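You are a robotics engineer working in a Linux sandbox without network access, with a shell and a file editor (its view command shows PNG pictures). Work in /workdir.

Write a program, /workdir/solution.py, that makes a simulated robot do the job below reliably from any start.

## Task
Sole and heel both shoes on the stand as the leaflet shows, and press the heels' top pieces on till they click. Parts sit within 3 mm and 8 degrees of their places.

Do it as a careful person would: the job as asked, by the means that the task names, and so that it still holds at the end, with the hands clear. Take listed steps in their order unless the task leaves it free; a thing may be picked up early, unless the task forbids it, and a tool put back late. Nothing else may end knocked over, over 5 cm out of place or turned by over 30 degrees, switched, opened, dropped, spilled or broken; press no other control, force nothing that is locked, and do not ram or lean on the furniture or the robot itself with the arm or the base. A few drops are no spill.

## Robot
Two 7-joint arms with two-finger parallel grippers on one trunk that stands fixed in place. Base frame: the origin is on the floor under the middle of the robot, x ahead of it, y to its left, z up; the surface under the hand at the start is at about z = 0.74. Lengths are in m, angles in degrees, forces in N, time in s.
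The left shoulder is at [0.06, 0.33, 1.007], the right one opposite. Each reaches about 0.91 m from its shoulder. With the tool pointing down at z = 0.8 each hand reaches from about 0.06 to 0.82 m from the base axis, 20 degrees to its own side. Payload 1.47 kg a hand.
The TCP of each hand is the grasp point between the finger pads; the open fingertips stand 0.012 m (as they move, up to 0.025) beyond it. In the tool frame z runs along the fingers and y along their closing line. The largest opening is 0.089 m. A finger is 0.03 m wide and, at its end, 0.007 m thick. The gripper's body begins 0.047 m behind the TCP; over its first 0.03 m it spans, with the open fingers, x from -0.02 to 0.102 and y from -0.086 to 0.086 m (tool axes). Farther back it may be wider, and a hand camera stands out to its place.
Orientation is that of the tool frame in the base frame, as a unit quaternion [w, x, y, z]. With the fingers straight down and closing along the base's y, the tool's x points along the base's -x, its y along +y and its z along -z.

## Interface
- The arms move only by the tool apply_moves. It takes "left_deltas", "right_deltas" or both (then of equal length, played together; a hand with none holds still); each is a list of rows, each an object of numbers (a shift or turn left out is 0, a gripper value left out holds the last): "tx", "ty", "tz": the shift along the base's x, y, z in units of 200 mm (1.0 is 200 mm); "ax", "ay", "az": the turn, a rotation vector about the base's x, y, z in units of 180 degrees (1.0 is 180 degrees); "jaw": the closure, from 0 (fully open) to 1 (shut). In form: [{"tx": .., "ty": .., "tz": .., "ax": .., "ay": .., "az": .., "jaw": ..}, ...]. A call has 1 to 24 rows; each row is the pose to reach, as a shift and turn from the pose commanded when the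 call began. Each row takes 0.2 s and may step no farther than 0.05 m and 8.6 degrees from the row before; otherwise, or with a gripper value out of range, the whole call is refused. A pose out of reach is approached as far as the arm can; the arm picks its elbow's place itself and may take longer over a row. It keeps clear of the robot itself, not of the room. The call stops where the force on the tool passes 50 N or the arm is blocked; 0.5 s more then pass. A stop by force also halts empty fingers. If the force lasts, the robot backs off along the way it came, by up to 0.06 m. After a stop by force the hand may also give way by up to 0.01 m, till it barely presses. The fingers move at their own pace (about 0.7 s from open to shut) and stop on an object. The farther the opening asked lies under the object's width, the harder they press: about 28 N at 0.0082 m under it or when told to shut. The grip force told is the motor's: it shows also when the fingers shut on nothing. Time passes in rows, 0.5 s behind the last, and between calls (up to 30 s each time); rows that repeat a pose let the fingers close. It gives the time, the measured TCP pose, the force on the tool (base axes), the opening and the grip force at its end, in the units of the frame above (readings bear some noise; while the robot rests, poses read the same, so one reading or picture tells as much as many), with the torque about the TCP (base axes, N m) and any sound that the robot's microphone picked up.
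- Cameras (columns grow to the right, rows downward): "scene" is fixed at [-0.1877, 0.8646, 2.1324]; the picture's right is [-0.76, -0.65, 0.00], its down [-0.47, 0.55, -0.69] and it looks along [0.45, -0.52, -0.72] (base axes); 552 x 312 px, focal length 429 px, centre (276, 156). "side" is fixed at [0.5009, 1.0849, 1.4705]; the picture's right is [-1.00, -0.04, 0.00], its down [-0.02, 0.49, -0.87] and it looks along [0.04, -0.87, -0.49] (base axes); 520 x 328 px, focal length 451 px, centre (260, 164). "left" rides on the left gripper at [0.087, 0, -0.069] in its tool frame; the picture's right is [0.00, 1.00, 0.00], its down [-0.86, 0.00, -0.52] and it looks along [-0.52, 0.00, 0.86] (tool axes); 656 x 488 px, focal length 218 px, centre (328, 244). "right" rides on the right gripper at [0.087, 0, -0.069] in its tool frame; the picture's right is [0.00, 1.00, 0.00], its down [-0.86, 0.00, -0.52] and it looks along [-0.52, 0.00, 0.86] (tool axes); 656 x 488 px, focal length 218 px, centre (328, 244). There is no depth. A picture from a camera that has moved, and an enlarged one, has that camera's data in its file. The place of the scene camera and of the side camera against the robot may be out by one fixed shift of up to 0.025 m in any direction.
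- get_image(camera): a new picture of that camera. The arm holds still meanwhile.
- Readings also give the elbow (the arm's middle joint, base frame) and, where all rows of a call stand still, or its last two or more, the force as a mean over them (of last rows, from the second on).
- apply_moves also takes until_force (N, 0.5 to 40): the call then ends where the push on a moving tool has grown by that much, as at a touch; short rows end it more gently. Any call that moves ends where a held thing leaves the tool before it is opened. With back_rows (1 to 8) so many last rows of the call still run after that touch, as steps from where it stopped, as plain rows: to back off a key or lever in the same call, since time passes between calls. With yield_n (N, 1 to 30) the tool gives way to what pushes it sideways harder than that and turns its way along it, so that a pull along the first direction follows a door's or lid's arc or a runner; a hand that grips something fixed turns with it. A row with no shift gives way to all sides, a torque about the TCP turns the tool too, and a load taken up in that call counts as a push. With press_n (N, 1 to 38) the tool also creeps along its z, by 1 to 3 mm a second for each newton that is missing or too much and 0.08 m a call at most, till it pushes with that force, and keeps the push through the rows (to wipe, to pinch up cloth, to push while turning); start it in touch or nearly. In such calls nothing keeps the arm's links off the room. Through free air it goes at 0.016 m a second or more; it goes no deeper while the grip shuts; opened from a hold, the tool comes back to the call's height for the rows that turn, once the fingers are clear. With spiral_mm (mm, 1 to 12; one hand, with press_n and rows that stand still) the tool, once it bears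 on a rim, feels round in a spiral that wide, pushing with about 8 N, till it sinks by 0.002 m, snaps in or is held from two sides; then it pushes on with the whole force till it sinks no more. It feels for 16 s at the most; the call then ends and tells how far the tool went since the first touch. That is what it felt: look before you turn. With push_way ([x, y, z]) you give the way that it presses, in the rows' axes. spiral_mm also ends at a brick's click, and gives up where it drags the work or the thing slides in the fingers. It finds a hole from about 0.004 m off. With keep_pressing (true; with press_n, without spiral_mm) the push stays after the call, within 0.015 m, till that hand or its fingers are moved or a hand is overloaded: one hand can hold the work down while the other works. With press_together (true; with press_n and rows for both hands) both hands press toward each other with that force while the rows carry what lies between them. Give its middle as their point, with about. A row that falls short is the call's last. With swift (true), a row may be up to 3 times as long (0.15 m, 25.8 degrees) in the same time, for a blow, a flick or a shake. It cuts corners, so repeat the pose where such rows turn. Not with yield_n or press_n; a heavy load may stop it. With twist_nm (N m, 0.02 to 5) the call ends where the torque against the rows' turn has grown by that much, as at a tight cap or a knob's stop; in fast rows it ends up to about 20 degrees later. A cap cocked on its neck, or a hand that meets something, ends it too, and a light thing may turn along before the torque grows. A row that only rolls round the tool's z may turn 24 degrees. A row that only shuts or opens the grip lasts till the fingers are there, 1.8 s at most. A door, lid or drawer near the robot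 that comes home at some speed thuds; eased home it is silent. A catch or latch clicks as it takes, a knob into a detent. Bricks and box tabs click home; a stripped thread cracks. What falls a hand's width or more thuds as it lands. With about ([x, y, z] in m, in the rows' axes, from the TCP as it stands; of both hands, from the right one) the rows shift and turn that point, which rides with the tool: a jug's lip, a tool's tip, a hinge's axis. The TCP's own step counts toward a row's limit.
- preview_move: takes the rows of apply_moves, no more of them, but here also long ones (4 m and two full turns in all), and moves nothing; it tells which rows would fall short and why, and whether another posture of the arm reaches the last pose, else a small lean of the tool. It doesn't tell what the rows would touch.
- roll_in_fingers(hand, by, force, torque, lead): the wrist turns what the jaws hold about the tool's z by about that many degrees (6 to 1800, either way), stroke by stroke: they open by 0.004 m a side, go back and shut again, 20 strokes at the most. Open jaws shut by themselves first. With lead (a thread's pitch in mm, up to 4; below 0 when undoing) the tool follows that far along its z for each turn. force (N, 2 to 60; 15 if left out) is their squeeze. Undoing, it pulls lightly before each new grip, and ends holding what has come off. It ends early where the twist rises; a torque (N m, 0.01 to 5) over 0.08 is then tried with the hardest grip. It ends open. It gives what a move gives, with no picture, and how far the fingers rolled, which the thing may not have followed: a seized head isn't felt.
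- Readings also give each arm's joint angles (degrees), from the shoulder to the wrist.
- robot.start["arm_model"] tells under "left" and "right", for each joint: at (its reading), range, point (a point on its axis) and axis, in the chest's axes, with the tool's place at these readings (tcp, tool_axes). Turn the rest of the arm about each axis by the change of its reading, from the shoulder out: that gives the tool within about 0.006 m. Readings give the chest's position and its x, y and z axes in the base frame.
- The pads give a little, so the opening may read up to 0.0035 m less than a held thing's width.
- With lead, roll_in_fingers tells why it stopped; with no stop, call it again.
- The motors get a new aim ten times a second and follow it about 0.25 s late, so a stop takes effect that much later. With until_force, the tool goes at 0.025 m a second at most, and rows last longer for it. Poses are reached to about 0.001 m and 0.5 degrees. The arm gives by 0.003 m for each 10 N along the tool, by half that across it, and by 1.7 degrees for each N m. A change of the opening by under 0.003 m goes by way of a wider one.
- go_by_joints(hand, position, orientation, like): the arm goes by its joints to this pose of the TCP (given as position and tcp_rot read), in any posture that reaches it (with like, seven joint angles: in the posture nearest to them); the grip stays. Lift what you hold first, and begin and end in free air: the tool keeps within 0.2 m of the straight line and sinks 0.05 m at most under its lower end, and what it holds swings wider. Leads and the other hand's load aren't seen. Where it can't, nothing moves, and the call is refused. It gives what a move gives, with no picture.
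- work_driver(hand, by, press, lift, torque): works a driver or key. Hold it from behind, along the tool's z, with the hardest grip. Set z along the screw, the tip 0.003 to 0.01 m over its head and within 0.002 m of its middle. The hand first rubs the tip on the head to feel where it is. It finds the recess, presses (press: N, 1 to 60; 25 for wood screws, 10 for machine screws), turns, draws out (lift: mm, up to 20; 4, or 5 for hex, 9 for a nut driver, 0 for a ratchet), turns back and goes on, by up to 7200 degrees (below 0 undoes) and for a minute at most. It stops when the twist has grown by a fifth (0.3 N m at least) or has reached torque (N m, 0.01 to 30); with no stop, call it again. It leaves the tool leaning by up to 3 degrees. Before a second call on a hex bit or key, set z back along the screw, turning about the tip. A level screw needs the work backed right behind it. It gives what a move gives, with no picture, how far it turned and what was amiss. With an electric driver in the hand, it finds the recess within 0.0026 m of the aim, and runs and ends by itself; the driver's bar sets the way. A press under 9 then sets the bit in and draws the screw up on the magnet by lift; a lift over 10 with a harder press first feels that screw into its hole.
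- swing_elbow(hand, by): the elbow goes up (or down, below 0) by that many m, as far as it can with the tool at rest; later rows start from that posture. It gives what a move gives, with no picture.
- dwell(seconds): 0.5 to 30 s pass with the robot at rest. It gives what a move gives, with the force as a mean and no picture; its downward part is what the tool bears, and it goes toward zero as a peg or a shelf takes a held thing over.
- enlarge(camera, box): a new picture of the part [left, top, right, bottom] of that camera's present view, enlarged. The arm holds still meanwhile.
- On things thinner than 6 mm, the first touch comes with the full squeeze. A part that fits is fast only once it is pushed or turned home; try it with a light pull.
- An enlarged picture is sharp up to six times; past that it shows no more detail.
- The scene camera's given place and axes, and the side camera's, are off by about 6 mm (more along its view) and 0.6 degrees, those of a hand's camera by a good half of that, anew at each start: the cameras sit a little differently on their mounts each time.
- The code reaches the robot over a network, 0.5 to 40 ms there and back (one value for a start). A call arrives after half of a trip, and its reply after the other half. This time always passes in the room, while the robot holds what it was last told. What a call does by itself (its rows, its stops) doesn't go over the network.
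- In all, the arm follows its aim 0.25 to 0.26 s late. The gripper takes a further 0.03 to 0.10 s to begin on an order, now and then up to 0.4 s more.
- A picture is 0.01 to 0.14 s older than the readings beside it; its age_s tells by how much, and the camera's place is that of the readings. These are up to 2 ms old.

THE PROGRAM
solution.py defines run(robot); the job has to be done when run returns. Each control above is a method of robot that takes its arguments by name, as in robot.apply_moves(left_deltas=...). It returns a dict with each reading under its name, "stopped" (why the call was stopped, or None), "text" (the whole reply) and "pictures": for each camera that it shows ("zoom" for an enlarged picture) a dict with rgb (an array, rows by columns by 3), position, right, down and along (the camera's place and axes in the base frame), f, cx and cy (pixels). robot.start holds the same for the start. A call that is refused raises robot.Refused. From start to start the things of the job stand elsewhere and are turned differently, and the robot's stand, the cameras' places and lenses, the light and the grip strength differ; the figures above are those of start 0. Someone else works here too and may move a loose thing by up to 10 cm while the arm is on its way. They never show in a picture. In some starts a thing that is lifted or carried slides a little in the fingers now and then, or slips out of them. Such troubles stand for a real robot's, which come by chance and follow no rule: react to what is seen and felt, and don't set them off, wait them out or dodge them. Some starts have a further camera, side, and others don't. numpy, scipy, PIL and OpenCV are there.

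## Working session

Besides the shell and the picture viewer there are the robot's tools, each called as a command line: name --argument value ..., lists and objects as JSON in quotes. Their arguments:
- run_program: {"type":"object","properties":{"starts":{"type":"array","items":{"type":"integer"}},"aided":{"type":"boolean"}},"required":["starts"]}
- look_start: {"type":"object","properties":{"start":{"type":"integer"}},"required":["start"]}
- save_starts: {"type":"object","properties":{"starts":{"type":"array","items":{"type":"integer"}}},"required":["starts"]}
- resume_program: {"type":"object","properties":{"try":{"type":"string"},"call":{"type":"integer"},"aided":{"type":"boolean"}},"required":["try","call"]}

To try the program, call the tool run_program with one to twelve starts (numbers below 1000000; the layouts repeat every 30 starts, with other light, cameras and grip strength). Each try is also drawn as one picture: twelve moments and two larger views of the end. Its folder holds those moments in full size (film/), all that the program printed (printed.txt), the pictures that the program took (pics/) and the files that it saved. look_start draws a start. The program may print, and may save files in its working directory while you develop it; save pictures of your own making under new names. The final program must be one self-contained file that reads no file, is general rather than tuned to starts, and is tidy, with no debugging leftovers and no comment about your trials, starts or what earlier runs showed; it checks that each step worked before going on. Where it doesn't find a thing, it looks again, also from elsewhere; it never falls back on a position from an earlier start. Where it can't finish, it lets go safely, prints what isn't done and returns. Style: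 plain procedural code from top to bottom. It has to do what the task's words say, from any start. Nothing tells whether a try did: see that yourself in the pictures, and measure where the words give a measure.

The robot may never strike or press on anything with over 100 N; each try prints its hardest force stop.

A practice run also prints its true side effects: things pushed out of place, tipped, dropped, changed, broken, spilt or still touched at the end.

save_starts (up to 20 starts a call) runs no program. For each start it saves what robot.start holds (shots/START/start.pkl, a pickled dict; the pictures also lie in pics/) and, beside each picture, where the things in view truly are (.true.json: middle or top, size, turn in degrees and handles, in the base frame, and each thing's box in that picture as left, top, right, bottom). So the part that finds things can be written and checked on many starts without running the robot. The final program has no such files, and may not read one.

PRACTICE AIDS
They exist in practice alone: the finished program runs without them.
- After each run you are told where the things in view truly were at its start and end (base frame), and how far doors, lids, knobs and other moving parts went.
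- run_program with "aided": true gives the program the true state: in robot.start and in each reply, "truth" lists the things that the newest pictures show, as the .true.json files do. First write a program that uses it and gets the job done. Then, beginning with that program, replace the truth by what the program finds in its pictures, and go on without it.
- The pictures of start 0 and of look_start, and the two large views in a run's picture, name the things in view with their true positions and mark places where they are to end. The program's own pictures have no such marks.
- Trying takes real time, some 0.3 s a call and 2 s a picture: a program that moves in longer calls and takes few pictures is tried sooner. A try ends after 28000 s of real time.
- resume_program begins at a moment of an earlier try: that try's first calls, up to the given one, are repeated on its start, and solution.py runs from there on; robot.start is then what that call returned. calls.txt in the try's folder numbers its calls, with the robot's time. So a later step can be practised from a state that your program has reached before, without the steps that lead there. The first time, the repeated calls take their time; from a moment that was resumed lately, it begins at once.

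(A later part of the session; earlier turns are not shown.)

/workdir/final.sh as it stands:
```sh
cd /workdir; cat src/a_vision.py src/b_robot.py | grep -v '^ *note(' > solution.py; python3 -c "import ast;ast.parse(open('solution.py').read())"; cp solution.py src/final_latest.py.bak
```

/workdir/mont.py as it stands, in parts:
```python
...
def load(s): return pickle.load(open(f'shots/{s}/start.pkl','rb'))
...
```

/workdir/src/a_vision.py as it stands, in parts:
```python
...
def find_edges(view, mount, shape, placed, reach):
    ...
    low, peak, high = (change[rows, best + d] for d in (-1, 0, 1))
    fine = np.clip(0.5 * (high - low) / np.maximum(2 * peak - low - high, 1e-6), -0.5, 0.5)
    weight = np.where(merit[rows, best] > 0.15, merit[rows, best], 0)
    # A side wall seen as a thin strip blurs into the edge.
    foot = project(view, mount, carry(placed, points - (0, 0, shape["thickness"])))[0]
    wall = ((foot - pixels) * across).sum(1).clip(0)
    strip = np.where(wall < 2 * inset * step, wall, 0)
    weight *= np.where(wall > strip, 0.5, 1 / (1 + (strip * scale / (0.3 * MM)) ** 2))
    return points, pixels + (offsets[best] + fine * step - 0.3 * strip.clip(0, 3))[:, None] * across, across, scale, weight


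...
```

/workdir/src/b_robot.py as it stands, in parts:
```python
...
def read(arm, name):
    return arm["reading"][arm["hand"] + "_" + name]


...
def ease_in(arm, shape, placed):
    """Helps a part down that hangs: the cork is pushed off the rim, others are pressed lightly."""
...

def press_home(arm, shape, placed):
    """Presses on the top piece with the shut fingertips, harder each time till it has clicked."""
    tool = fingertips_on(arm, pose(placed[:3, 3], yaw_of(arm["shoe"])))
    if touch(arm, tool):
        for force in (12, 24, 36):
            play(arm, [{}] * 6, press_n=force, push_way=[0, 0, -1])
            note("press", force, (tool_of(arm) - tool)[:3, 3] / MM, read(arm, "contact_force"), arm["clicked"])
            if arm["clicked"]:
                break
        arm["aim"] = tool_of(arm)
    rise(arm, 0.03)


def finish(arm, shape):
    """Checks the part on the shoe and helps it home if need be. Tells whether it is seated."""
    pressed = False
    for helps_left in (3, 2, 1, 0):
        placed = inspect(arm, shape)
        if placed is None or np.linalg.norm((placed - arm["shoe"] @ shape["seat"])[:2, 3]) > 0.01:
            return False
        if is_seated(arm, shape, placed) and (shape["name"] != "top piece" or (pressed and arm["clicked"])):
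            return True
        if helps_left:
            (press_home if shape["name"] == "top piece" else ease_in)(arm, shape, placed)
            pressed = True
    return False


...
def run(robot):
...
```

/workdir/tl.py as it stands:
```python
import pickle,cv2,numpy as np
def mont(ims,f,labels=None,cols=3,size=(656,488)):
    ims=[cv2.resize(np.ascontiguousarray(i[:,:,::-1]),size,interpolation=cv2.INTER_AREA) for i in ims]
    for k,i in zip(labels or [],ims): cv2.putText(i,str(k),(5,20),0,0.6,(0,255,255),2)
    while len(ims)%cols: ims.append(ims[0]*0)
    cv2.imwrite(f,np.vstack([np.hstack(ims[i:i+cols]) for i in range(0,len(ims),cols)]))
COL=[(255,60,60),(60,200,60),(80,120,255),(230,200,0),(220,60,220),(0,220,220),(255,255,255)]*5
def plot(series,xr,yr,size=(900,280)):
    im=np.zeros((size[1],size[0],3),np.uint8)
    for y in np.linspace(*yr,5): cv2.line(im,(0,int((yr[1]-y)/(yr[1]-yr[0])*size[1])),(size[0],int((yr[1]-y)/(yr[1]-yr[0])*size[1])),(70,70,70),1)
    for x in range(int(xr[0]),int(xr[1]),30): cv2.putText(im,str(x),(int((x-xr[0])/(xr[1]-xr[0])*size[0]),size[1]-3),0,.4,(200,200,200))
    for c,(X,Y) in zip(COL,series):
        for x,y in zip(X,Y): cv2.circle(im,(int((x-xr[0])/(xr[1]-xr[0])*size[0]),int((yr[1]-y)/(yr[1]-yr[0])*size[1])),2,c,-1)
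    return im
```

```bash
cd /workdir; python3 - <<'E'
def edit(path, pairs):
    s=open(path).read()
    for a,b in pairs:
        assert s.count(a)==1,(a,s.count(a))
        s=s.replace(a,b)
    open(path,'w').write(s)
edit('src/a_vision.py',[('''    return points, pixels + (offsets[best] + fine * step - 0.3 * strip.clip(0, 3))[:, None] * across, across, scale, weight
''','''    found = pixels + (offsets[best] + fine * step - 0.3 * strip.clip(0, 3))[:, None] * across
    return points, found, across, scale, weight
''')])
edit('src/b_robot.py',[('def press_home(arm, shape, placed):','def press_home(arm, placed):'),
('''        if helps_left:
            (press_home if shape["name"] == "top piece" else ease_in)(arm, shape, placed)
            pressed = True
''','''        if helps_left and shape["name"] == "top piece":
            press_home(arm, placed)
            pressed = True
        elif helps_left:
            ease_in(arm, shape, placed)
''')])
E
sh final.sh; awk 'length>120' solution.py | wc -l; md5sum solution.py
```

```text
0
8caee64861aa9f0503d1bc32ffac1dd0  solution.py
```

run_program --starts '[1020,1021,1022,1023,1024,1025,1026,1027,1028,1029]' --aided false

```text
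start 1020: the program ran to its end; ended at 765 s after 534 calls; force stops 0; side effects: none; picture: runs/036_start1020/film.png
truly, at the start (base frame, m): blue shank middle [0.71, -0.46, 0.757], turned 15.0 degrees; right-foot cork filler middle [0.602, -0.489, 0.757], turned 15.0 degrees; right-foot treaded outsole middle [0.561, -0.31, 0.758], turned 15.0 degrees; cream heel lift middle [0.631, -0.397, 0.758], turned 15.0 degrees; brown heel lift middle [0.473, -0.439, 0.758], turned 15.0 degrees; orange heel lift middle [0.712, -0.375, 0.758], turned 15.0 degrees; red heel lift middle [0.554, -0.417, 0.758], turned 15.0 degrees; blue shank middle [0.757, 0.328, 0.757], turned 3.0 degrees; left-foot cork filler middle [0.646, 0.323, 0.757], turned 3.0 degrees; left-foot treaded outsole middle [0.661, 0.14, 0.758], turned 3.0 degrees; cream heel lift middle [0.619, 0.24, 0.758], turned 3.0 degrees; brown heel lift middle [0.784, 0.248, 0.758], turned 3.0 degrees; orange heel lift middle [0.539, 0.236, 0.758], turned 3.0 degrees; red heel lift middle [0.704, 0.244, 0.758], turned 3.0 degrees; black heel top piece middle [0.5, -0.516, 0.759], turned 15.0 degrees; black heel top piece middle [0.54, 0.317, 0.759], turned 3.0 degrees
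truly, at the end (base frame, m): right-foot treaded outsole middle [0.625, -0.145, 0.875], turned 0.0 degrees; cream heel lift middle [0.536, -0.145, 0.884], turned 0.0 degrees; brown heel lift middle [0.537, -0.145, 0.893], turned 0.0 degrees; orange heel lift middle [0.538, -0.145, 0.902], turned 0.0 degrees; red heel lift middle [0.539, -0.144, 0.911], turned 0.0 degrees; left-foot cork filler middle [0.692, -0.024, 0.868], turned 1.0 degrees; left-foot treaded outsole middle [0.625, -0.024, 0.875], turned 0.0 degrees; cream heel lift middle [0.536, -0.025, 0.884], turned 0.0 degrees; brown heel lift middle [0.537, -0.025, 0.893], turned 0.0 degrees; orange heel lift middle [0.538, -0.024, 0.902], turned 0.0 degrees; red heel lift middle [0.539, -0.025, 0.911], turned 0.0 degrees; black heel top piece middle [0.539, -0.145, 0.921], turned 0.0 degrees; black heel top piece middle [0.539, -0.025, 0.921], turned 0.0 degrees; right-foot parts board middle [0.588, -0.389, 0.747], turned -75.0 degrees; left-foot parts board middle [0.662, 0.223, 0.747], turned -87.0 degrees; soling leaflet middle [0.899, -0.355, 0.873], turned -90.0 degrees
Both shoes are soled and heeled.

start 1021: the program ran to its end; ended at 738 s after 529 calls; force stops 0; side effects: none; picture: runs/036_start1021/film.png
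truly, at the start (base frame, m): blue shank middle [0.726, -0.405, 0.757], turned -12.0 degrees; right-foot cork filler middle [0.617, -0.382, 0.757], turned -12.0 degrees; right-foot treaded outsole middle [0.663, -0.204, 0.758], turned -12.0 degrees; cream heel lift middle [0.685, -0.313, 0.758], turned -12.0 degrees; brown heel lift middle [0.525, -0.278, 0.758], turned -12.0 degrees; orange heel lift middle [0.767, -0.331, 0.758], turned -12.0 degrees; red heel lift middle [0.607, -0.296, 0.758], turned -12.0 degrees; blue shank middle [0.651, 0.411, 0.757], turned 5.0 degrees; left-foot cork filler middle [0.54, 0.402, 0.757], turned 5.0 degrees; left-foot treaded outsole middle [0.562, 0.22, 0.758], turned 5.0 degrees; cream heel lift middle [0.516, 0.318, 0.758], turned 5.0 degrees; brown heel lift middle [0.681, 0.332, 0.758], turned 5.0 degrees; orange heel lift middle [0.437, 0.311, 0.758], turned 5.0 degrees; red heel lift middle [0.601, 0.325, 0.758], turned 5.0 degrees; black heel top piece middle [0.513, -0.359, 0.759], turned -12.0 degrees; black heel top piece middle [0.434, 0.392, 0.759], turned 5.0 degrees
truly, at the end (base frame, m): blue shank middle [0.662, -0.041, 0.868], turned 0.0 degrees; right-foot cork filler middle [0.742, -0.046, 0.868], turned 0.0 degrees; right-foot treaded outsole middle [0.675, -0.045, 0.875], turned 0.0 degrees; cream heel lift middle [0.586, -0.045, 0.884], turned 0.0 degrees; brown heel lift middle [0.587, -0.044, 0.893], turned 0.0 degrees; orange heel lift middle [0.588, -0.045, 0.902], turned 0.0 degrees; red heel lift middle [0.589, -0.045, 0.911], turned 0.0 degrees; blue shank middle [0.662, 0.071, 0.868], turned 1.0 degrees; left-foot cork filler middle [0.742, 0.076, 0.868], turned 0.0 degrees; left-foot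 treaded outsole middle [0.675, 0.076, 0.875], turned 0.0 degrees; cream heel lift middle [0.586, 0.076, 0.884], turned 0.0 degrees; brown heel lift middle [0.587, 0.076, 0.893], turned 0.0 degrees; orange heel lift middle [0.588, 0.075, 0.902], turned 0.0 degrees; red heel lift middle [0.589, 0.076, 0.911], turned 0.0 degrees; black heel top piece middle [0.589, -0.045, 0.921], turned 0.0 degrees; black heel top piece middle [0.589, 0.075, 0.921], turned 0.0 degrees
Both shoes are soled and heeled.

start 1022: the program ran to its end; ended at 758 s after 545 calls; force stops 0; side effects: none; picture: runs/036_start1022/film.png
truly, at the start (base frame, m): blue shank middle [0.783, -0.363, 0.757], turned 6.0 degrees; right-foot cork filler middle [0.673, -0.375, 0.757], turned 6.0 degrees; right-foot treaded outsole middle [0.66, -0.193, 0.758], turned 6.0 degrees; cream heel lift middle [0.715, -0.289, 0.758], turned 6.0 degrees; brown heel lift middle [0.553, -0.306, 0.758], turned 6.0 degrees; orange heel lift middle [0.799, -0.28, 0.758], turned 6.0 degrees; red heel lift middle [0.636, -0.297, 0.758], turned 6.0 degrees; blue shank middle [0.727, 0.411, 0.757], turned 2.0 degrees; left-foot cork filler middle [0.615, 0.406, 0.757], turned 2.0 degrees; left-foot treaded outsole middle [0.629, 0.224, 0.758], turned 2.0 degrees; cream heel lift middle [0.588, 0.324, 0.758], turned 2.0 degrees; brown heel lift middle [0.753, 0.331, 0.758], turned 2.0 degrees; orange heel lift middle [0.508, 0.32, 0.758], turned 2.0 degrees; red heel lift middle [0.673, 0.327, 0.758], turned 2.0 degrees; black heel top piece middle [0.567, -0.386, 0.759], turned 6.0 degrees; black heel top piece middle [0.509, 0.402, 0.759], turned 2.0 degrees
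truly, at the end (base frame, m): blue shank middle [0.713, -0.041, 0.868], turned 0.0 degrees; right-foot cork filler middle [0.792, -0.046, 0.868], turned 0.0 degrees; right-foot treaded outsole middle [0.725, -0.045, 0.875], turned 0.0 degrees; cream heel lift middle [0.636, -0.045, 0.884], turned 0.0 degrees; brown heel lift middle [0.637, -0.045, 0.893], turned 0.0 degrees; orange heel lift middle [0.638, -0.045, 0.902], turned 0.0 degrees; red heel lift middle [0.639, -0.045, 0.911], turned 0.0 degrees; blue shank middle [0.712, 0.071, 0.868], turned 0.0 degrees; left-foot cork filler middle [0.793, 0.076, 0.868], turned 0.0 degrees; left-foot treaded outsole middle [0.725, 0.076, 0.875], turned 0.0 degrees; cream heel lift middle [0.636, 0.075, 0.884], turned 0.0 degrees; brown heel lift middle [0.637, 0.075, 0.893], turned 1.0 degrees; orange heel lift middle [0.638, 0.075, 0.902], turned 0.0 degrees; red heel lift middle [0.639, 0.075, 0.911], turned 0.0 degrees; black heel top piece middle [0.639, -0.045, 0.921], turned 0.0 degrees; black heel top piece middle [0.639, 0.075, 0.921], turned 0.0 degrees
Both shoes are soled and heeled.

start 1023: the program ran to its end; ended at 735 s after 519 calls; force stops 0; side effects: none; picture: runs/036_start1023/film.png
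truly, at the start (base frame, m): blue shank middle [0.709, -0.351, 0.757], turned 1.0 degrees; right-foot cork filler middle [0.598, -0.355, 0.757], turned 1.0 degrees; right-foot treaded outsole middle [0.6, -0.171, 0.758], turned 1.0 degrees; cream heel lift middle [0.647, -0.272, 0.758], turned 1.0 degrees; brown heel lift middle [0.484, -0.276, 0.758], turned 1.0 degrees; orange heel lift middle [0.731, -0.27, 0.758], turned 1.0 degrees; red heel lift middle [0.568, -0.274, 0.758], turned 1.0 degrees; blue shank middle [0.748, 0.431, 0.757], turned 9.0 degrees; left-foot cork filler middle [0.638, 0.414, 0.757], turned 9.0 degrees; left-foot treaded outsole middle [0.673, 0.234, 0.758], turned 9.0 degrees; cream heel lift middle [0.62, 0.329, 0.758], turned 9.0 degrees; brown heel lift middle [0.783, 0.354, 0.758], turned 9.0 degrees; orange heel lift middle [0.541, 0.316, 0.758], turned 9.0 degrees; red heel lift middle [0.704, 0.342, 0.758], turned 9.0 degrees; black heel top piece middle [0.492, -0.357, 0.759], turned 1.0 degrees; black heel top piece middle [0.533, 0.397, 0.759], turned 9.0 degrees
truly, at the end (base frame, m): blue shank middle [0.612, -0.041, 0.868], turned 0.0 degrees; right-foot cork filler middle [0.692, -0.045, 0.868], turned 0.0 degrees; right-foot treaded outsole middle [0.625, -0.045, 0.875], turned 0.0 degrees; cream heel lift middle [0.536, -0.045, 0.884], turned 0.0 degrees; brown heel lift middle [0.537, -0.045, 0.893], turned 0.0 degrees; orange heel lift middle [0.538, -0.045, 0.902], turned 0.0 degrees; red heel lift middle [0.539, -0.045, 0.911], turned 0.0 degrees; blue shank middle [0.612, 0.071, 0.868], turned 0.0 degrees; left-foot cork filler middle [0.692, 0.075, 0.868], turned 0.0 degrees; left-foot treaded outsole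 middle [0.625, 0.075, 0.875], turned 0.0 degrees; cream heel lift middle [0.536, 0.075, 0.884], turned 0.0 degrees; brown heel lift middle [0.537, 0.075, 0.893], turned 0.0 degrees; orange heel lift middle [0.538, 0.075, 0.902], turned 0.0 degrees; red heel lift middle [0.539, 0.075, 0.911], turned 0.0 degrees; black heel top piece middle [0.539, -0.045, 0.921], turned 0.0 degrees; black heel top piece middle [0.539, 0.075, 0.921], turned 0.0 degrees
Both shoes are soled and heeled.

start 1024: the program ran to its end; ended at 740 s after 518 calls; force stops 0; side effects: none; picture: runs/036_start1024/film.png
truly, at the start (base frame, m): blue shank middle [0.641, -0.464, 0.757], turned 1.0 degrees; right-foot cork filler middle [0.53, -0.467, 0.757], turned 1.0 degrees; right-foot treaded outsole middle [0.533, -0.283, 0.758], turned 1.0 degrees; cream heel lift middle [0.58, -0.384, 0.758], turned 1.0 degrees; brown heel lift middle [0.416, -0.388, 0.758], turned 1.0 degrees; orange heel lift middle [0.663, -0.382, 0.758], turned 1.0 degrees; red heel lift middle [0.5, -0.386, 0.758], turned 1.0 degrees; blue shank middle [0.668, 0.298, 0.757], turned -4.0 degrees; left-foot cork filler middle [0.557, 0.305, 0.757], turned -4.0 degrees; left-foot treaded outsole middle [0.552, 0.122, 0.758], turned -4.0 degrees; cream heel lift middle [0.522, 0.226, 0.758], turned -4.0 degrees; brown heel lift middle [0.686, 0.215, 0.758], turned -4.0 degrees; orange heel lift middle [0.442, 0.231, 0.758], turned -4.0 degrees; red heel lift middle [0.606, 0.22, 0.758], turned -4.0 degrees; black heel top piece middle [0.424, -0.469, 0.759], turned 1.0 degrees; black heel top piece middle [0.451, 0.311, 0.759], turned -4.0 degrees
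truly, at the end (base frame, m): blue shank middle [0.612, -0.141, 0.868], turned 0.0 degrees; right-foot cork filler middle [0.693, -0.145, 0.868], turned 0.0 degrees; right-foot treaded outsole middle [0.625, -0.146, 0.875], turned 0.0 degrees; cream heel lift middle [0.536, -0.145, 0.884], turned 0.0 degrees; brown heel lift middle [0.537, -0.145, 0.893], turned 0.0 degrees; orange heel lift middle [0.538, -0.145, 0.902], turned 0.0 degrees; red heel lift middle [0.539, -0.145, 0.911], turned 0.0 degrees; blue shank middle [0.612, -0.029, 0.868], turned -1.0 degrees; left-foot cork filler middle [0.692, -0.025, 0.868], turned 0.0 degrees; left-foot treaded outsole middle [0.625, -0.024, 0.875], turned 0.0 degrees; cream heel lift middle [0.536, -0.024, 0.884], turned 0.0 degrees; brown heel lift middle [0.537, -0.025, 0.893], turned 0.0 degrees; orange heel lift middle [0.538, -0.025, 0.902], turned 0.0 degrees; red heel lift middle [0.539, -0.024, 0.911], turned 1.0 degrees; black heel top piece middle [0.539, -0.145, 0.921], turned 0.0 degrees; black heel top piece middle [0.539, -0.025, 0.921], turned 0.0 degrees
Both shoes are soled and heeled.

start 1025: the program ran to its end; ended at 880 s after 625 calls; force stops 0; side effects: none; picture: runs/036_start1025/film.png
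truly, at the start (base frame, m): blue shank middle [0.771, -0.487, 0.757], turned 0.0 degrees; right-foot cork filler middle [0.659, -0.488, 0.757], turned 0.0 degrees; right-foot treaded outsole middle [0.665, -0.305, 0.758], turned 0.0 degrees; cream heel lift middle [0.71, -0.406, 0.758], turned 0.0 degrees; brown heel lift middle [0.547, -0.407, 0.758], turned 0.0 degrees; orange heel lift middle [0.794, -0.406, 0.758], turned 0.0 degrees; red heel lift middle [0.631, -0.406, 0.758], turned 0.0 degrees; blue shank middle [0.733, 0.306, 0.757], turned -9.0 degrees; left-foot cork filler middle [0.623, 0.324, 0.757], turned -9.0 degrees; left-foot treaded outsole middle [0.601, 0.142, 0.758], turned -9.0 degrees; cream heel lift middle [0.58, 0.249, 0.758], turned -9.0 degrees; brown heel lift middle [0.743, 0.223, 0.758], turned -9.0 degrees; orange heel lift middle [0.501, 0.261, 0.758], turned -9.0 degrees; red heel lift middle [0.664, 0.235, 0.758], turned -9.0 degrees; black heel top piece middle [0.553, -0.488, 0.759], turned 0.0 degrees; black heel top piece middle [0.519, 0.34, 0.759], turned -9.0 degrees
truly, at the end (base frame, m): right-foot cork filler middle [0.742, -0.145, 0.868], turned -1.0 degrees; right-foot treaded outsole middle [0.675, -0.145, 0.875], turned 0.0 degrees; cream heel lift middle [0.586, -0.144, 0.884], turned 0.0 degrees; brown heel lift middle [0.587, -0.145, 0.893], turned 0.0 degrees; orange heel lift middle [0.588, -0.144, 0.902], turned 0.0 degrees; red heel lift middle [0.589, -0.145, 0.911], turned 0.0 degrees; blue shank middle [0.662, -0.029, 0.868], turned 0.0 degrees; left-foot cork filler middle [0.742, -0.024, 0.868], turned 0.0 degrees; left-foot treaded outsole middle [0.675, -0.024, 0.875], turned 0.0 degrees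; cream heel lift middle [0.586, -0.025, 0.884], turned 0.0 degrees; brown heel lift middle [0.587, -0.024, 0.893], turned 0.0 degrees; orange heel lift middle [0.588, -0.024, 0.902], turned 0.0 degrees; red heel lift middle [0.589, -0.025, 0.911], turned 0.0 degrees; black heel top piece middle [0.589, -0.145, 0.921], turned 0.0 degrees; black heel top piece middle [0.589, -0.025, 0.921], turned 0.0 degrees; left-foot parts board middle [0.619, 0.224, 0.747], turned -99.0 degrees
Both shoes are soled and heeled.

start 1026: the program ran to its end; ended at 800 s after 556 calls; force stops 0; side effects: none; picture: runs/036_start1026/film.png
truly, at the start (base frame, m): blue shank middle [0.708, -0.517, 0.757], turned -10.0 degrees; right-foot cork filler middle [0.598, -0.499, 0.757], turned -10.0 degrees; right-foot treaded outsole middle [0.635, -0.319, 0.758], turned -10.0 degrees; cream heel lift middle [0.662, -0.427, 0.758], turned -10.0 degrees; brown heel lift middle [0.501, -0.4, 0.758], turned -10.0 degrees; orange heel lift middle [0.745, -0.442, 0.758], turned -10.0 degrees; red heel lift middle [0.584, -0.414, 0.758], turned -10.0 degrees; blue shank middle [0.793, 0.328, 0.757], turned 5.0 degrees; left-foot cork filler middle [0.682, 0.318, 0.757], turned 5.0 degrees; left-foot treaded outsole middle [0.705, 0.136, 0.758], turned 5.0 degrees; cream heel lift middle [0.659, 0.234, 0.758], turned 5.0 degrees; brown heel lift middle [0.823, 0.249, 0.758], turned 5.0 degrees; orange heel lift middle [0.579, 0.226, 0.758], turned 5.0 degrees; red heel lift middle [0.743, 0.242, 0.758], turned 5.0 degrees; black heel top piece middle [0.493, -0.48, 0.759], turned -10.0 degrees; black heel top piece middle [0.576, 0.308, 0.759], turned 5.0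 degrees
truly, at the end (base frame, m): blue shank middle [0.662, -0.141, 0.868], turned 1.0 degrees; right-foot cork filler middle [0.742, -0.145, 0.868], turned 0.0 degrees; right-foot treaded outsole middle [0.675, -0.144, 0.875], turned 0.0 degrees; cream heel lift middle [0.586, -0.145, 0.884], turned 0.0 degrees; brown heel lift middle [0.587, -0.145, 0.893], turned 0.0 degrees; orange heel lift middle [0.588, -0.144, 0.902], turned 0.0 degrees; red heel lift middle [0.589, -0.144, 0.911], turned 0.0 degrees; blue shank middle [0.662, -0.029, 0.868], turned 0.0 degrees; left-foot cork filler middle [0.743, -0.025, 0.868], turned 0.0 degrees; left-foot treaded outsole middle [0.675, -0.024, 0.875], turned 0.0 degrees; cream heel lift middle [0.586, -0.025, 0.884], turned 0.0 degrees; brown heel lift middle [0.587, -0.025, 0.893], turned 0.0 degrees; orange heel lift middle [0.588, -0.024, 0.902], turned 0.0 degrees; red heel lift middle [0.589, -0.025, 0.911], turned -1.0 degrees; black heel top piece middle [0.589, -0.145, 0.921], turned 0.0 degrees; black heel top piece middle [0.589, -0.025, 0.921], turned 0.0 degrees
Both shoes are soled and heeled.

start 1027: the program ran to its end; ended at 742 s after 521 calls; force stops 0; side effects: none; picture: runs/036_start1027/film.png
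truly, at the start (base frame, m): blue shank middle [0.746, -0.404, 0.757], turned -3.0 degrees; right-foot cork filler middle [0.634, -0.399, 0.757], turned -3.0 degrees; right-foot treaded outsole middle [0.651, -0.216, 0.758], turned -3.0 degrees; cream heel lift middle [0.69, -0.32, 0.758], turned -3.0 degrees; brown heel lift middle [0.527, -0.311, 0.758], turned -3.0 degrees; orange heel lift middle [0.774, -0.325, 0.758], turned -3.0 degrees; red heel lift middle [0.611, -0.316, 0.758], turned -3.0 degrees; blue shank middle [0.708, 0.433, 0.757], turned 13.0 degrees; left-foot cork filler middle [0.6, 0.408, 0.757], turned 13.0 degrees; left-foot treaded outsole middle [0.648, 0.231, 0.758], turned 13.0 degrees; cream heel lift middle [0.589, 0.321, 0.758], turned 13.0 degrees; brown heel lift middle [0.749, 0.36, 0.758], turned 13.0 degrees; orange heel lift middle [0.511, 0.303, 0.758], turned 13.0 degrees; red heel lift middle [0.671, 0.341, 0.758], turned 13.0 degrees; black heel top piece middle [0.528, -0.392, 0.759], turned -3.0 degrees; black heel top piece middle [0.496, 0.383, 0.759], turned 13.0 degrees
truly, at the end (base frame, m): blue shank middle [0.662, -0.041, 0.868], turned 0.0 degrees; right-foot cork filler middle [0.741, -0.046, 0.868], turned -1.0 degrees; right-foot treaded outsole middle [0.675, -0.046, 0.875], turned 0.0 degrees; cream heel lift middle [0.586, -0.045, 0.884], turned 0.0 degrees; brown heel lift middle [0.587, -0.045, 0.893], turned 0.0 degrees; orange heel lift middle [0.588, -0.045, 0.902], turned 0.0 degrees; red heel lift middle [0.589, -0.045, 0.911], turned 0.0 degrees; blue shank middle [0.662, 0.071, 0.868], turned 0.0 degrees; left-foot cork filler middle [0.742, 0.075, 0.868], turned 0.0 degrees; left-foot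 treaded outsole middle [0.675, 0.076, 0.875], turned 0.0 degrees; cream heel lift middle [0.586, 0.075, 0.884], turned 0.0 degrees; brown heel lift middle [0.587, 0.075, 0.893], turned 0.0 degrees; orange heel lift middle [0.588, 0.075, 0.902], turned 0.0 degrees; red heel lift middle [0.589, 0.075, 0.911], turned 0.0 degrees; black heel top piece middle [0.589, -0.045, 0.921], turned 0.0 degrees; black heel top piece middle [0.589, 0.075, 0.921], turned 0.0 degrees
Both shoes are soled and heeled.

start 1028: the program ran to its end; ended at 784 s after 570 calls; force stops 0; side effects: none; picture: runs/036_start1028/film.png
truly, at the start (base frame, m): blue shank middle [0.696, -0.356, 0.757], turned 11.0 degrees; right-foot cork filler middle [0.587, -0.377, 0.757], turned 11.0 degrees; right-foot treaded outsole middle [0.559, -0.196, 0.758], turned 11.0 degrees; cream heel lift middle [0.622, -0.287, 0.758], turned 11.0 degrees; brown heel lift middle [0.462, -0.317, 0.758], turned 11.0 degrees; orange heel lift middle [0.705, -0.272, 0.758], turned 11.0 degrees; red heel lift middle [0.544, -0.302, 0.758], turned 11.0 degrees; blue shank middle [0.803, 0.412, 0.757], turned 1.0 degrees; left-foot cork filler middle [0.691, 0.411, 0.757], turned 1.0 degrees; left-foot treaded outsole middle [0.7, 0.228, 0.758], turned 1.0 degrees; cream heel lift middle [0.662, 0.329, 0.758], turned 1.0 degrees; brown heel lift middle [0.826, 0.332, 0.758], turned 1.0 degrees; orange heel lift middle [0.581, 0.328, 0.758], turned 1.0 degrees; red heel lift middle [0.746, 0.33, 0.758], turned 1.0 degrees; black heel top piece middle [0.482, -0.396, 0.759], turned 11.0 degrees; black heel top piece middle [0.585, 0.409, 0.759], turned 1.0 degrees
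truly, at the end (base frame, m): right-foot cork filler middle [0.691, -0.045, 0.868], turned 0.0 degrees; right-foot treaded outsole middle [0.625, -0.045, 0.875], turned 0.0 degrees; cream heel lift middle [0.536, -0.045, 0.884], turned 0.0 degrees; brown heel lift middle [0.537, -0.045, 0.893], turned 0.0 degrees; orange heel lift middle [0.538, -0.045, 0.902], turned 0.0 degrees; red heel lift middle [0.539, -0.045, 0.911], turned 0.0 degrees; blue shank middle [0.612, 0.071, 0.868], turned 0.0 degrees; left-foot cork filler middle [0.691, 0.076, 0.868], turned 1.0 degrees; left-foot treaded outsole middle [0.625, 0.075, 0.875], turned 0.0 degrees; cream heel lift middle [0.536, 0.075, 0.884], turned 0.0 degrees; brown heel lift middle [0.537, 0.075, 0.893], turned 0.0 degrees; orange heel lift middle [0.538, 0.075, 0.902], turned 0.0 degrees; red heel lift middle [0.539, 0.075, 0.911], turned 0.0 degrees; black heel top piece middle [0.539, -0.045, 0.921], turned 0.0 degrees; black heel top piece middle [0.539, 0.075, 0.921], turned 0.0 degrees; right-foot parts board middle [0.58, -0.276, 0.747], turned -79.0 degrees
Both shoes are soled and heeled.

start 1029: the program ran to its end; ended at 776 s after 558 calls; force stops 0; side effects: none; picture: runs/036_start1029/film.png
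truly, at the start (base frame, m): blue shank middle [0.718, -0.36, 0.757], turned 7.0 degrees; right-foot cork filler middle [0.607, -0.375, 0.757], turned 7.0 degrees; right-foot treaded outsole middle [0.59, -0.192, 0.758], turned 7.0 degrees; cream heel lift middle [0.648, -0.287, 0.758], turned 7.0 degrees; brown heel lift middle [0.486, -0.308, 0.758], turned 7.0 degrees; orange heel lift middle [0.731, -0.277, 0.758], turned 7.0 degrees; red heel lift middle [0.569, -0.298, 0.758], turned 7.0 degrees; blue shank middle [0.786, 0.44, 0.757], turned 6.0 degrees; left-foot cork filler middle [0.675, 0.429, 0.757], turned 6.0 degrees; left-foot treaded outsole middle [0.699, 0.247, 0.758], turned 6.0 degrees; cream heel lift middle [0.653, 0.345, 0.758], turned 6.0 degrees; brown heel lift middle [0.817, 0.361, 0.758], turned 6.0 degrees; orange heel lift middle [0.573, 0.337, 0.758], turned 6.0 degrees; red heel lift middle [0.737, 0.353, 0.758], turned 6.0 degrees; black heel top piece middle [0.502, -0.388, 0.759], turned 7.0 degrees; black heel top piece middle [0.569, 0.418, 0.759], turned 6.0 degrees
truly, at the end (base frame, m): blue shank middle [0.662, -0.041, 0.868], turned 0.0 degrees; right-foot cork filler middle [0.742, -0.045, 0.868], turned 0.0 degrees; right-foot treaded outsole middle [0.675, -0.045, 0.875], turned 0.0 degrees; cream heel lift middle [0.586, -0.045, 0.884], turned 0.0 degrees; brown heel lift middle [0.587, -0.045, 0.893], turned 0.0 degrees; orange heel lift middle [0.588, -0.044, 0.902], turned 0.0 degrees; red heel lift middle [0.589, -0.045, 0.911], turned 0.0 degrees; blue shank middle [0.662, 0.071, 0.868], turned 0.0 degrees; left-foot cork filler middle [0.741, 0.076, 0.868], turned 1.0 degrees; left-foot treaded outsole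 middle [0.675, 0.076, 0.875], turned 0.0 degrees; cream heel lift middle [0.586, 0.075, 0.884], turned 0.0 degrees; brown heel lift middle [0.587, 0.075, 0.893], turned 0.0 degrees; orange heel lift middle [0.588, 0.076, 0.902], turned 0.0 degrees; red heel lift middle [0.588, 0.075, 0.911], turned 0.0 degrees; black heel top piece middle [0.589, -0.045, 0.921], turned 0.0 degrees; black heel top piece middle [0.589, 0.075, 0.921], turned 0.0 degrees
Both shoes are soled and heeled.
```

```bash
cd /workdir; ls runs/036_start1020; ls runs/036_start1020/pics | head -8; ls runs/036_start1020/pics | wc -l; sed -n '1,4p;60,66p' runs/036_start1020/calls.txt | cut -c1-260; grep -i "snap\|click\|thud" runs/036_start1020/calls.txt | cut -c1-300; grep press_n runs/036_start1020/calls.txt | cut -c1-300
```

```text
calls.txt
film
film.png
pics
printed.txt
solution.py
000_left.json
000_left.png
000_right.json
000_right.png
000_scene.json
000_scene.png
000_side.json
000_side.png
248
1 3.0 s apply_moves
2 5.8 s apply_moves
3 7.0 s go_by_joints
4 10.0 s apply_moves
60 95.1 s apply_moves
61 96.6 s apply_moves
62 98.8 s apply_moves
63 100.9 s apply_moves
64 102.6 s apply_moves
65 102.7 s enlarge
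66 104.3 s apply_moves
```

View /workdir/runs/036_start1020/film.png

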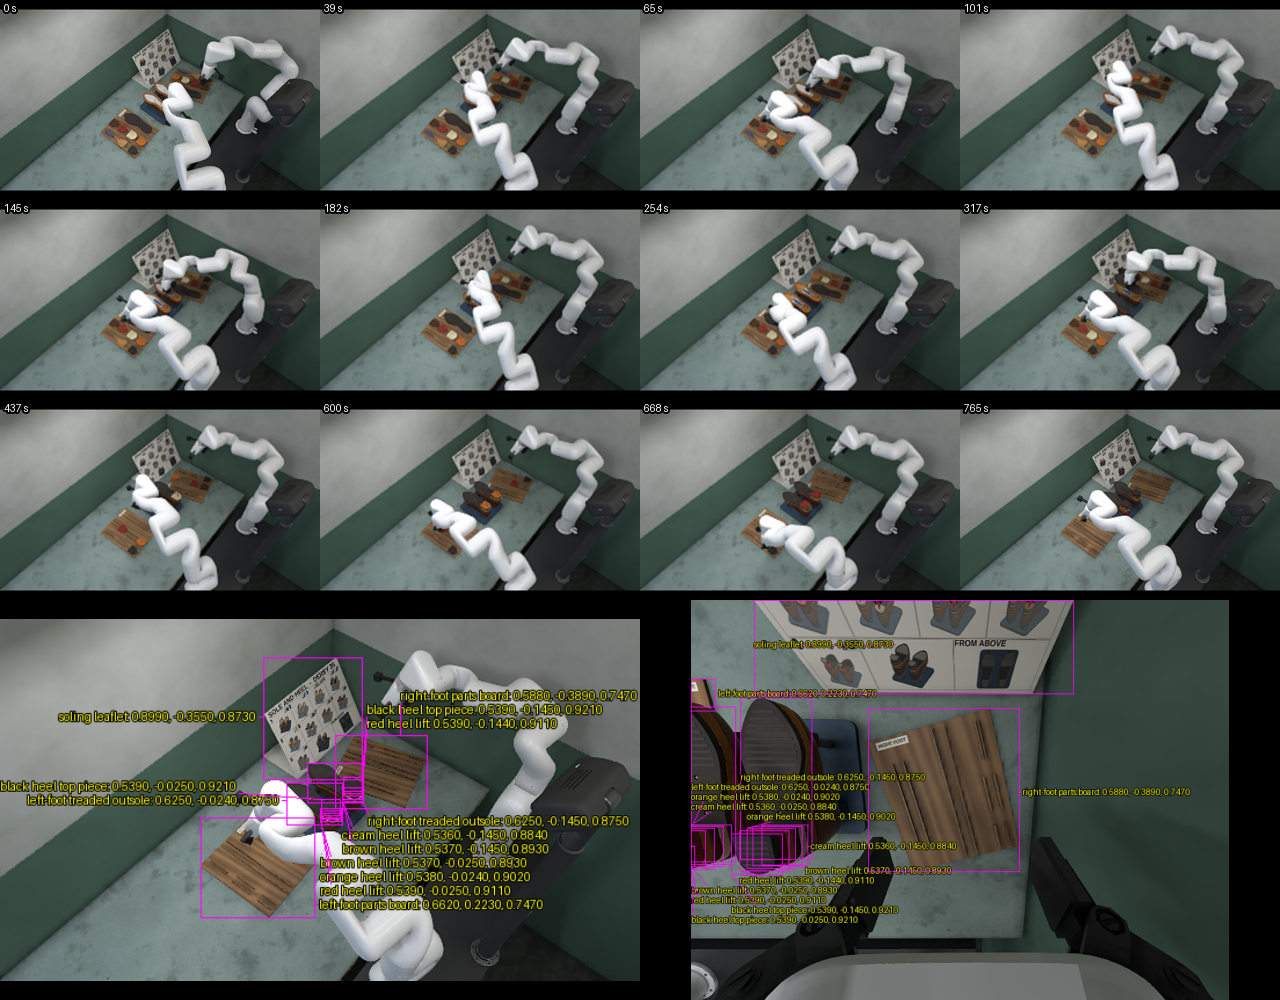

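```bash
cd /workdir; ls runs/036_start1020/pics | sed -n '9,30p' | tr '\n' ' '; cat runs/036_start1020/pics/$(ls runs/036_start1020/pics | grep json | sed -n 20p); echo; for d in runs/036_*; do echo $d; awk '{c=$4; printf "%s", (c=="apply_moves")?".":(c=="enlarge")?"e":(c=="get_image")?" G":(c=="go_by_joints")?"j":"?"} NF>4{printf "[%s]",$0} END{print ""}' $d/calls.txt; done
```

```text
008_left.json 008_left.png 009_zoom.json 009_zoom.png 011_zoom.json 011_zoom.png 014_zoom.json 014_zoom.png 016_zoom.json 016_zoom.png 019_zoom.json 019_zoom.png 021_zoom.json 021_zoom.png 024_zoom.json 024_zoom.png 035_right.json 035_right.png 036_zoom.json 036_zoom.png 039_zoom.json 039_zoom.png {"position": [0.7219, -0.1438, 1.0361], "right": [0.0002, -1.0, 0.002], "down": [-0.9805, 0.0002, 0.1964], "along": [-0.1964, -0.0019, -0.9805], "f": 340.0, "cx": 324.9, "cy": 157.5, "age_s": 0.022}
runs/036_start1020
..j.. Ge.e.e.e.e.e.e......j. Ge.e.e.e.e.e.e.....j. Ge..e.e.........e......e... Ge..e.e........j.e......e... Ge..e.e.........e......e... Gej.j.e.e......j...e............e..j. Geee. Ge..e.e........e....e........e... Ge..e.e........e........e... Ge.e.e.........e.......e... Ge..e.e.........e.......e... Ge..e.e.........e.......e... Ge..e.e.........e...e.......e... Ge..e.e.........e.......e... Ge..e.e........j.e.......e..j. Ge..e.e...........e.......e.. Ge..e.e.........e.......e.j. Ge..e.e.........e......e.......e.. Gej..e.e........j.e......e.......e.j.
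runs/036_start1021
...j.j. Ge.e.e.e.e.e.e....j..j. Ge.e.e.e.e.e.e....j.j. Ge..e.e.........e......e... Gej..e.e........j.e......e..j. Ge..e.e.........e......e..j. Ge..e.e.........e......e... Geee. Ge..e.e........e........e... Ge..e.e........e........e..j. Ge..e.e.........e.......e... Ge..e.e........j.e.......e..j. Ge..e.e.........e.......e... Ge..e.e.........e.......e... Ge..e.e.........e.......e... Ge..e.e.........e.......e... Ge.e.e.........e.......e.......e.. Ge.e.e.........e...e.......e.. Ge..e.e.........e.......e.......e.. Ge..e.e.........e......e.......e..
runs/036_start1022
..j.j.... Ge.e.e.e.e.e.e.....j.j. Ge.e.e.e.e.e.e.....j. Ge..e.e.........e......e... Gej.j.e.e........j.e...e......e..j. Ge..e.e.........e............e... Ge..e.e........j.e......e..j. Geee. Ge..e.e........e........e... Ge..e.e........e....e........e... Ge.e.e.........e.......e... Ge..e.e........j.e.......e..j. Ge..e.e.........e.......e... Ge..e.e.........e.......e... Ge..e.e.........e.......e... Ge..e.e........j.e.......e..j. Ge..e.e.........e.......e.. Ge..e.e........j.e.......e.j. Ge..e.e.........e......e.......e.. Ge..e.e......j..j.e...e......e.......e.j.
runs/036_start1023
..j.j.. Ge.e.e.e.e.e.e.....j.j. Ge.e.e.e.e.e.e.....j. Ge..e.e.........e......e... Ge..e.e........j.e......e..j. Ge..e.e........j.e......e... Gej.j.e.e.........e......e..j. Gee..e.e........e........e... Ge..e.e........e........e... Ge.e.e.........e.......e... Ge..e.e........j.e.......e..j. Ge..e.e.........e.......e... Ge..e.e.........e.......e... Ge..e.e.........e.......e... Ge..e.e........j.e.......e..j. Ge..e.e.........e.......e.. Ge..e.e........j.e.......e.j. Ge..e.e.........e......e.......e.. Ge.j.e.e.........e......e.......e.j.
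runs/036_start1024
..j.. Ge.e.e.e.e.e.e......j. Ge.e.e.e.e.e.e.....j. Ge..e.e.........e......e... Ge..e.e...........e......e... Ge..e.e...........e........e..j. Gej..e.e......j...e........e.j.. Ge..e.e........e........e... Ge..e.e........e........e..j. Ge..e.e.........e.......e... Ge.e.e.........e.......e... Ge..e.e.........e.......e... Ge..e.e......j...e.......e.j.. Ge..e.e......j...e.......e... Ge..e.e.........e.......e... Ge.e.e.........e.......e.. Ge..e.e.........e.......e.. Ge..e.e.........e......e.......e.. Ge..e.e......j...e......e.......ej..
runs/036_start1025
..j..j. Ge.e.e.e.e.e.e......j. Ge.e.e.e.e.e.e.....j. Ge. Gej..e.e..............j.e......e... Ge..e.e..........j.e......e... Ge..e.e.........e......e... Gej.j.e.e.........e......e... Gee..e.e..........e....e...e........e... Ge..e.e........e....e....e........e... Ge.e.e.........e.......e... Ge..e.e.........e...e.......e... Ge..e.e.........e...e...e.......e... Ge..e.e.........e.......e... Ge..e.e.........e.......e... Ge..e.e........j.e.......e..j. Ge..e.e.........e.......e.. Ge.e.e..........e..e.. Ge..e.e........ Ge...e.e.......j.j....... Ge..e.e........e.......e.j. Ge..e.e.........e...e......e.......e.. Ge..e.e.........e...e......e.......e..
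runs/036_start1026
..j.... Ge.e.e.e.e.e.e......j. Ge.e.e.e.e.e.e.....j. Gej..e.e.........e......e... Ge..e.e.........e......e... Ge..e.e..........j.e......e... Ge..e.e.........e........e... Gee. Ge..e.e........e........e... Ge..e.e........e........e... Ge..e.e.........e.......e... Ge..e.e.........e.......e... Ge..e.e.........e.......e... Ge..e.e.........e.......e... Ge.e.e.........e.......e... Ge..e.e.........e.......e... Ge..e.e...........e.......e.. Ge.e.e.........e.......e.. Ge..e.e.........e......e.......e.. Ge..e.e.........e...e...e...e.e...j....... Ge..e.e........e......e.......e.j.
runs/036_start1027
..j.j.j. Ge.e.e.e.e.e.e.....j.. Ge.e.e.e.e.e.e.....j. Ge..e.e.........e......e... Gej..e.e........j.e......e..j. Ge..e.e.........e......e... Gej..e.e........j.e..............e..j. Ge..e.e........e........e... Ge..e.e........e........e... Ge.e.e.........e.......e... Ge..e.e.........e.......e... Ge..e.e.........e.......e... Ge..e.e.........e.......e... Ge..e.e.........e.......e... Ge..e.e........j.e.......e..j. Ge..e.e.........e.......e.. Ge.e.e.........e.......e.. Ge..e.e.........e......e.......e.. Ge..e.e........j.e......e.......e.j.
runs/036_start1028
..j.j.j. Ge.e.e.e.e.e.e.....j.. Ge.e.e.e.e.e.e.....j. Ge..e.e........j.e......e... Ge..e.e........j.e......e..j. Ge..e.e.........e......e... Ge..e.e......j...e........e..j. Geee. Ge..e.e........e........e... Ge..e.e........e....e.e........e... Ge..e.e.........e.......e... Ge.e.e........j.e.......e..j. Ge..e.e.........e.......e... Gej.j.e.e.........e.......e..j. Ge.e.e.........e.......e... Ge..e.e.........e.......e..j. Ge..e.e..........e..e.. Ge..e.e.........e.......e.. Ge..e.e.........e.e.......e.j. Ge..e.e....... Ge..e.e.........e......e.......e.. Gej..e.e.........e......e.......e.j.
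runs/036_start1029
..j.j... Ge.e.e.e.e.e.e.....j.. Ge.e.e.e.e.e.e.....j. Ge..e.e.........e......e... Ge..e.e........j.e......e..j. Ge..e.e.........e......e... Ge..e.e........j.e......e..j. Geee. Ge..e.e........e........e... Gee..e.e........e........e... Ge..e.e.........e.......e... Ge..e.e.........e.......e... Ge..e.e........j.e.......e... Ge..e.e.........e.......e... Ge.e.e.........e.......e... Ge..e.e........j.e.......e..j. Ge..e.e.........e.......e.. Ge.e.e........j.e.......e.j. Ge..e.e.........e......e.......e.. Gej..e.e...... Ge...e.e........j...... Gej.j.e.e........e.......e.......e.j.
```

```bash
cd /workdir; cat > fp.py <<'E'
import sys,glob,json,os,numpy as np,cv2
from tl import *
def pics(run):
    calls=[l.split() for l in open('runs/%s/calls.txt'%run)]
    ns=[(int(c[0]),float(c[1]),c[3]) for c in calls if c[3] in('enlarge','get_image')]
    fs=sorted([f for f in glob.glob('runs/%s/pics/*.png'%run) if not os.path.basename(f).startswith('000_')],key=lambda f:int(os.path.basename(f).split('_')[0]))
    assert len(fs)==len(ns),(len(fs),len(ns))
    groups=[]
    for n,f in zip(ns,fs):
        if n[2]=='get_image': groups.append([])
        groups[-1].append((n[0],n[1],f,json.load(open(f[:-3]+'json'))))
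    return groups
def rd(f): return cv2.imread(f)[...,::-1].copy()
if __name__=='__main__':
    ims=[];lab=[]
    for a in sys.argv[1:]:
        run,g,*sl=a.split(':'); G=pics(run)[int(g)]
        if sl: G=[G[int(i)] for i in sl[0].split(',')]
        for n,t,f,j in G: ims.append(rd(f)); lab.append('%s g%s #%d %.0fs'%(run[9:],g,n,t))
    mont(ims,'v/a.png',lab,5,(380,283))
E
python3 fp.py 036_start1020:2:-1 036_start1020:3:-1 036_start1020:5:-1 036_start1020:7:-2 036_start1020:8:-2 036_start1025:4:-1 036_start1025:8:-2 036_start1028:3:-1 036_start1028:8:-2 036_start1028:8:-1
```

```text
(no output)
```

View /workdir/v/a.png

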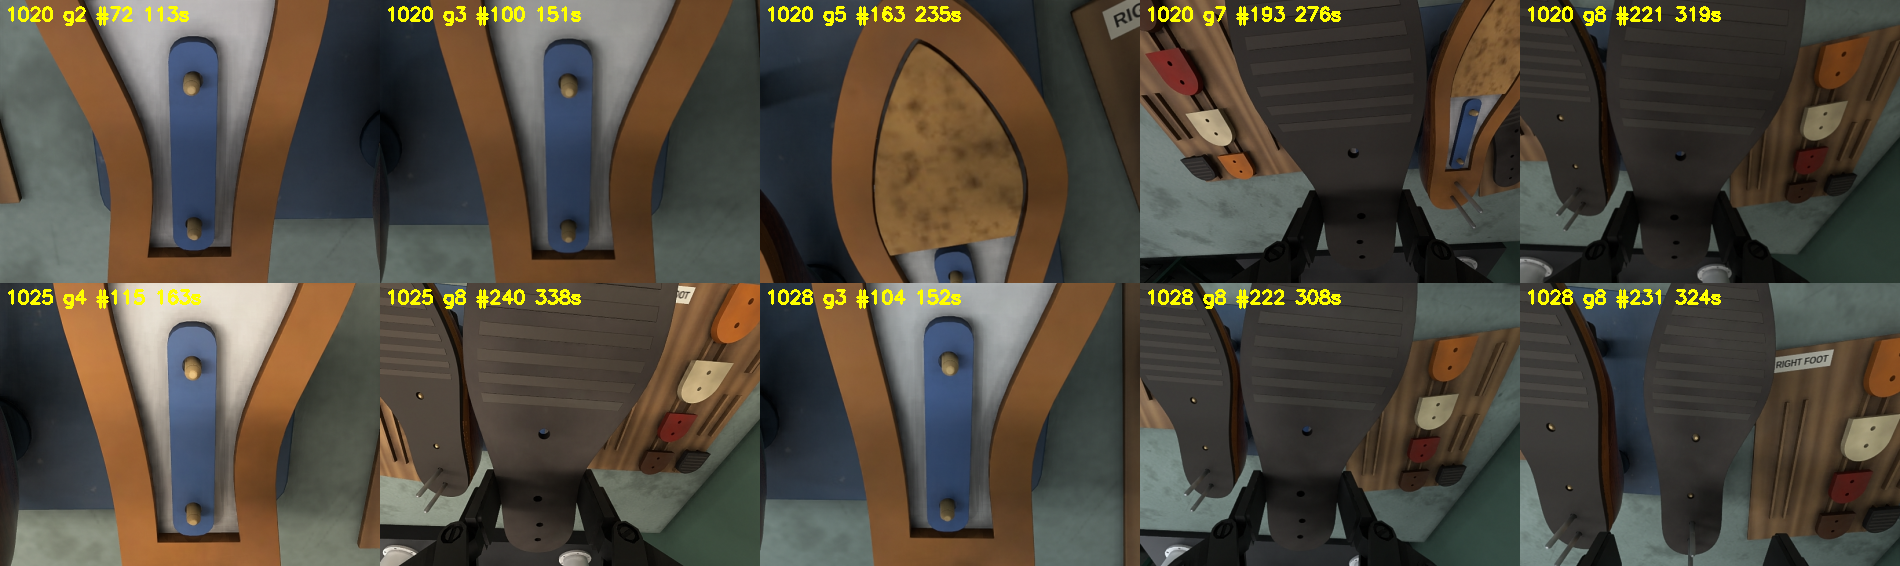

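```bash
cd /workdir; python3 fp.py 036_start1025:16:2,3,4 036_start1025:17:0,1 036_start1025:18:0,1 036_start1025:19:0,4,5 036_start1028:15:2,3,4 036_start1028:16:0,1 036_start1028:18:0,3 036_start1028:19:0,1,-1 036_start1029:18:0,3 036_start1029:19:0 036_start1029:20:0,-1 036_start1026:18:3,4,5,7,8; cp v/a.png v/b.png
```

```text
(no output)
```

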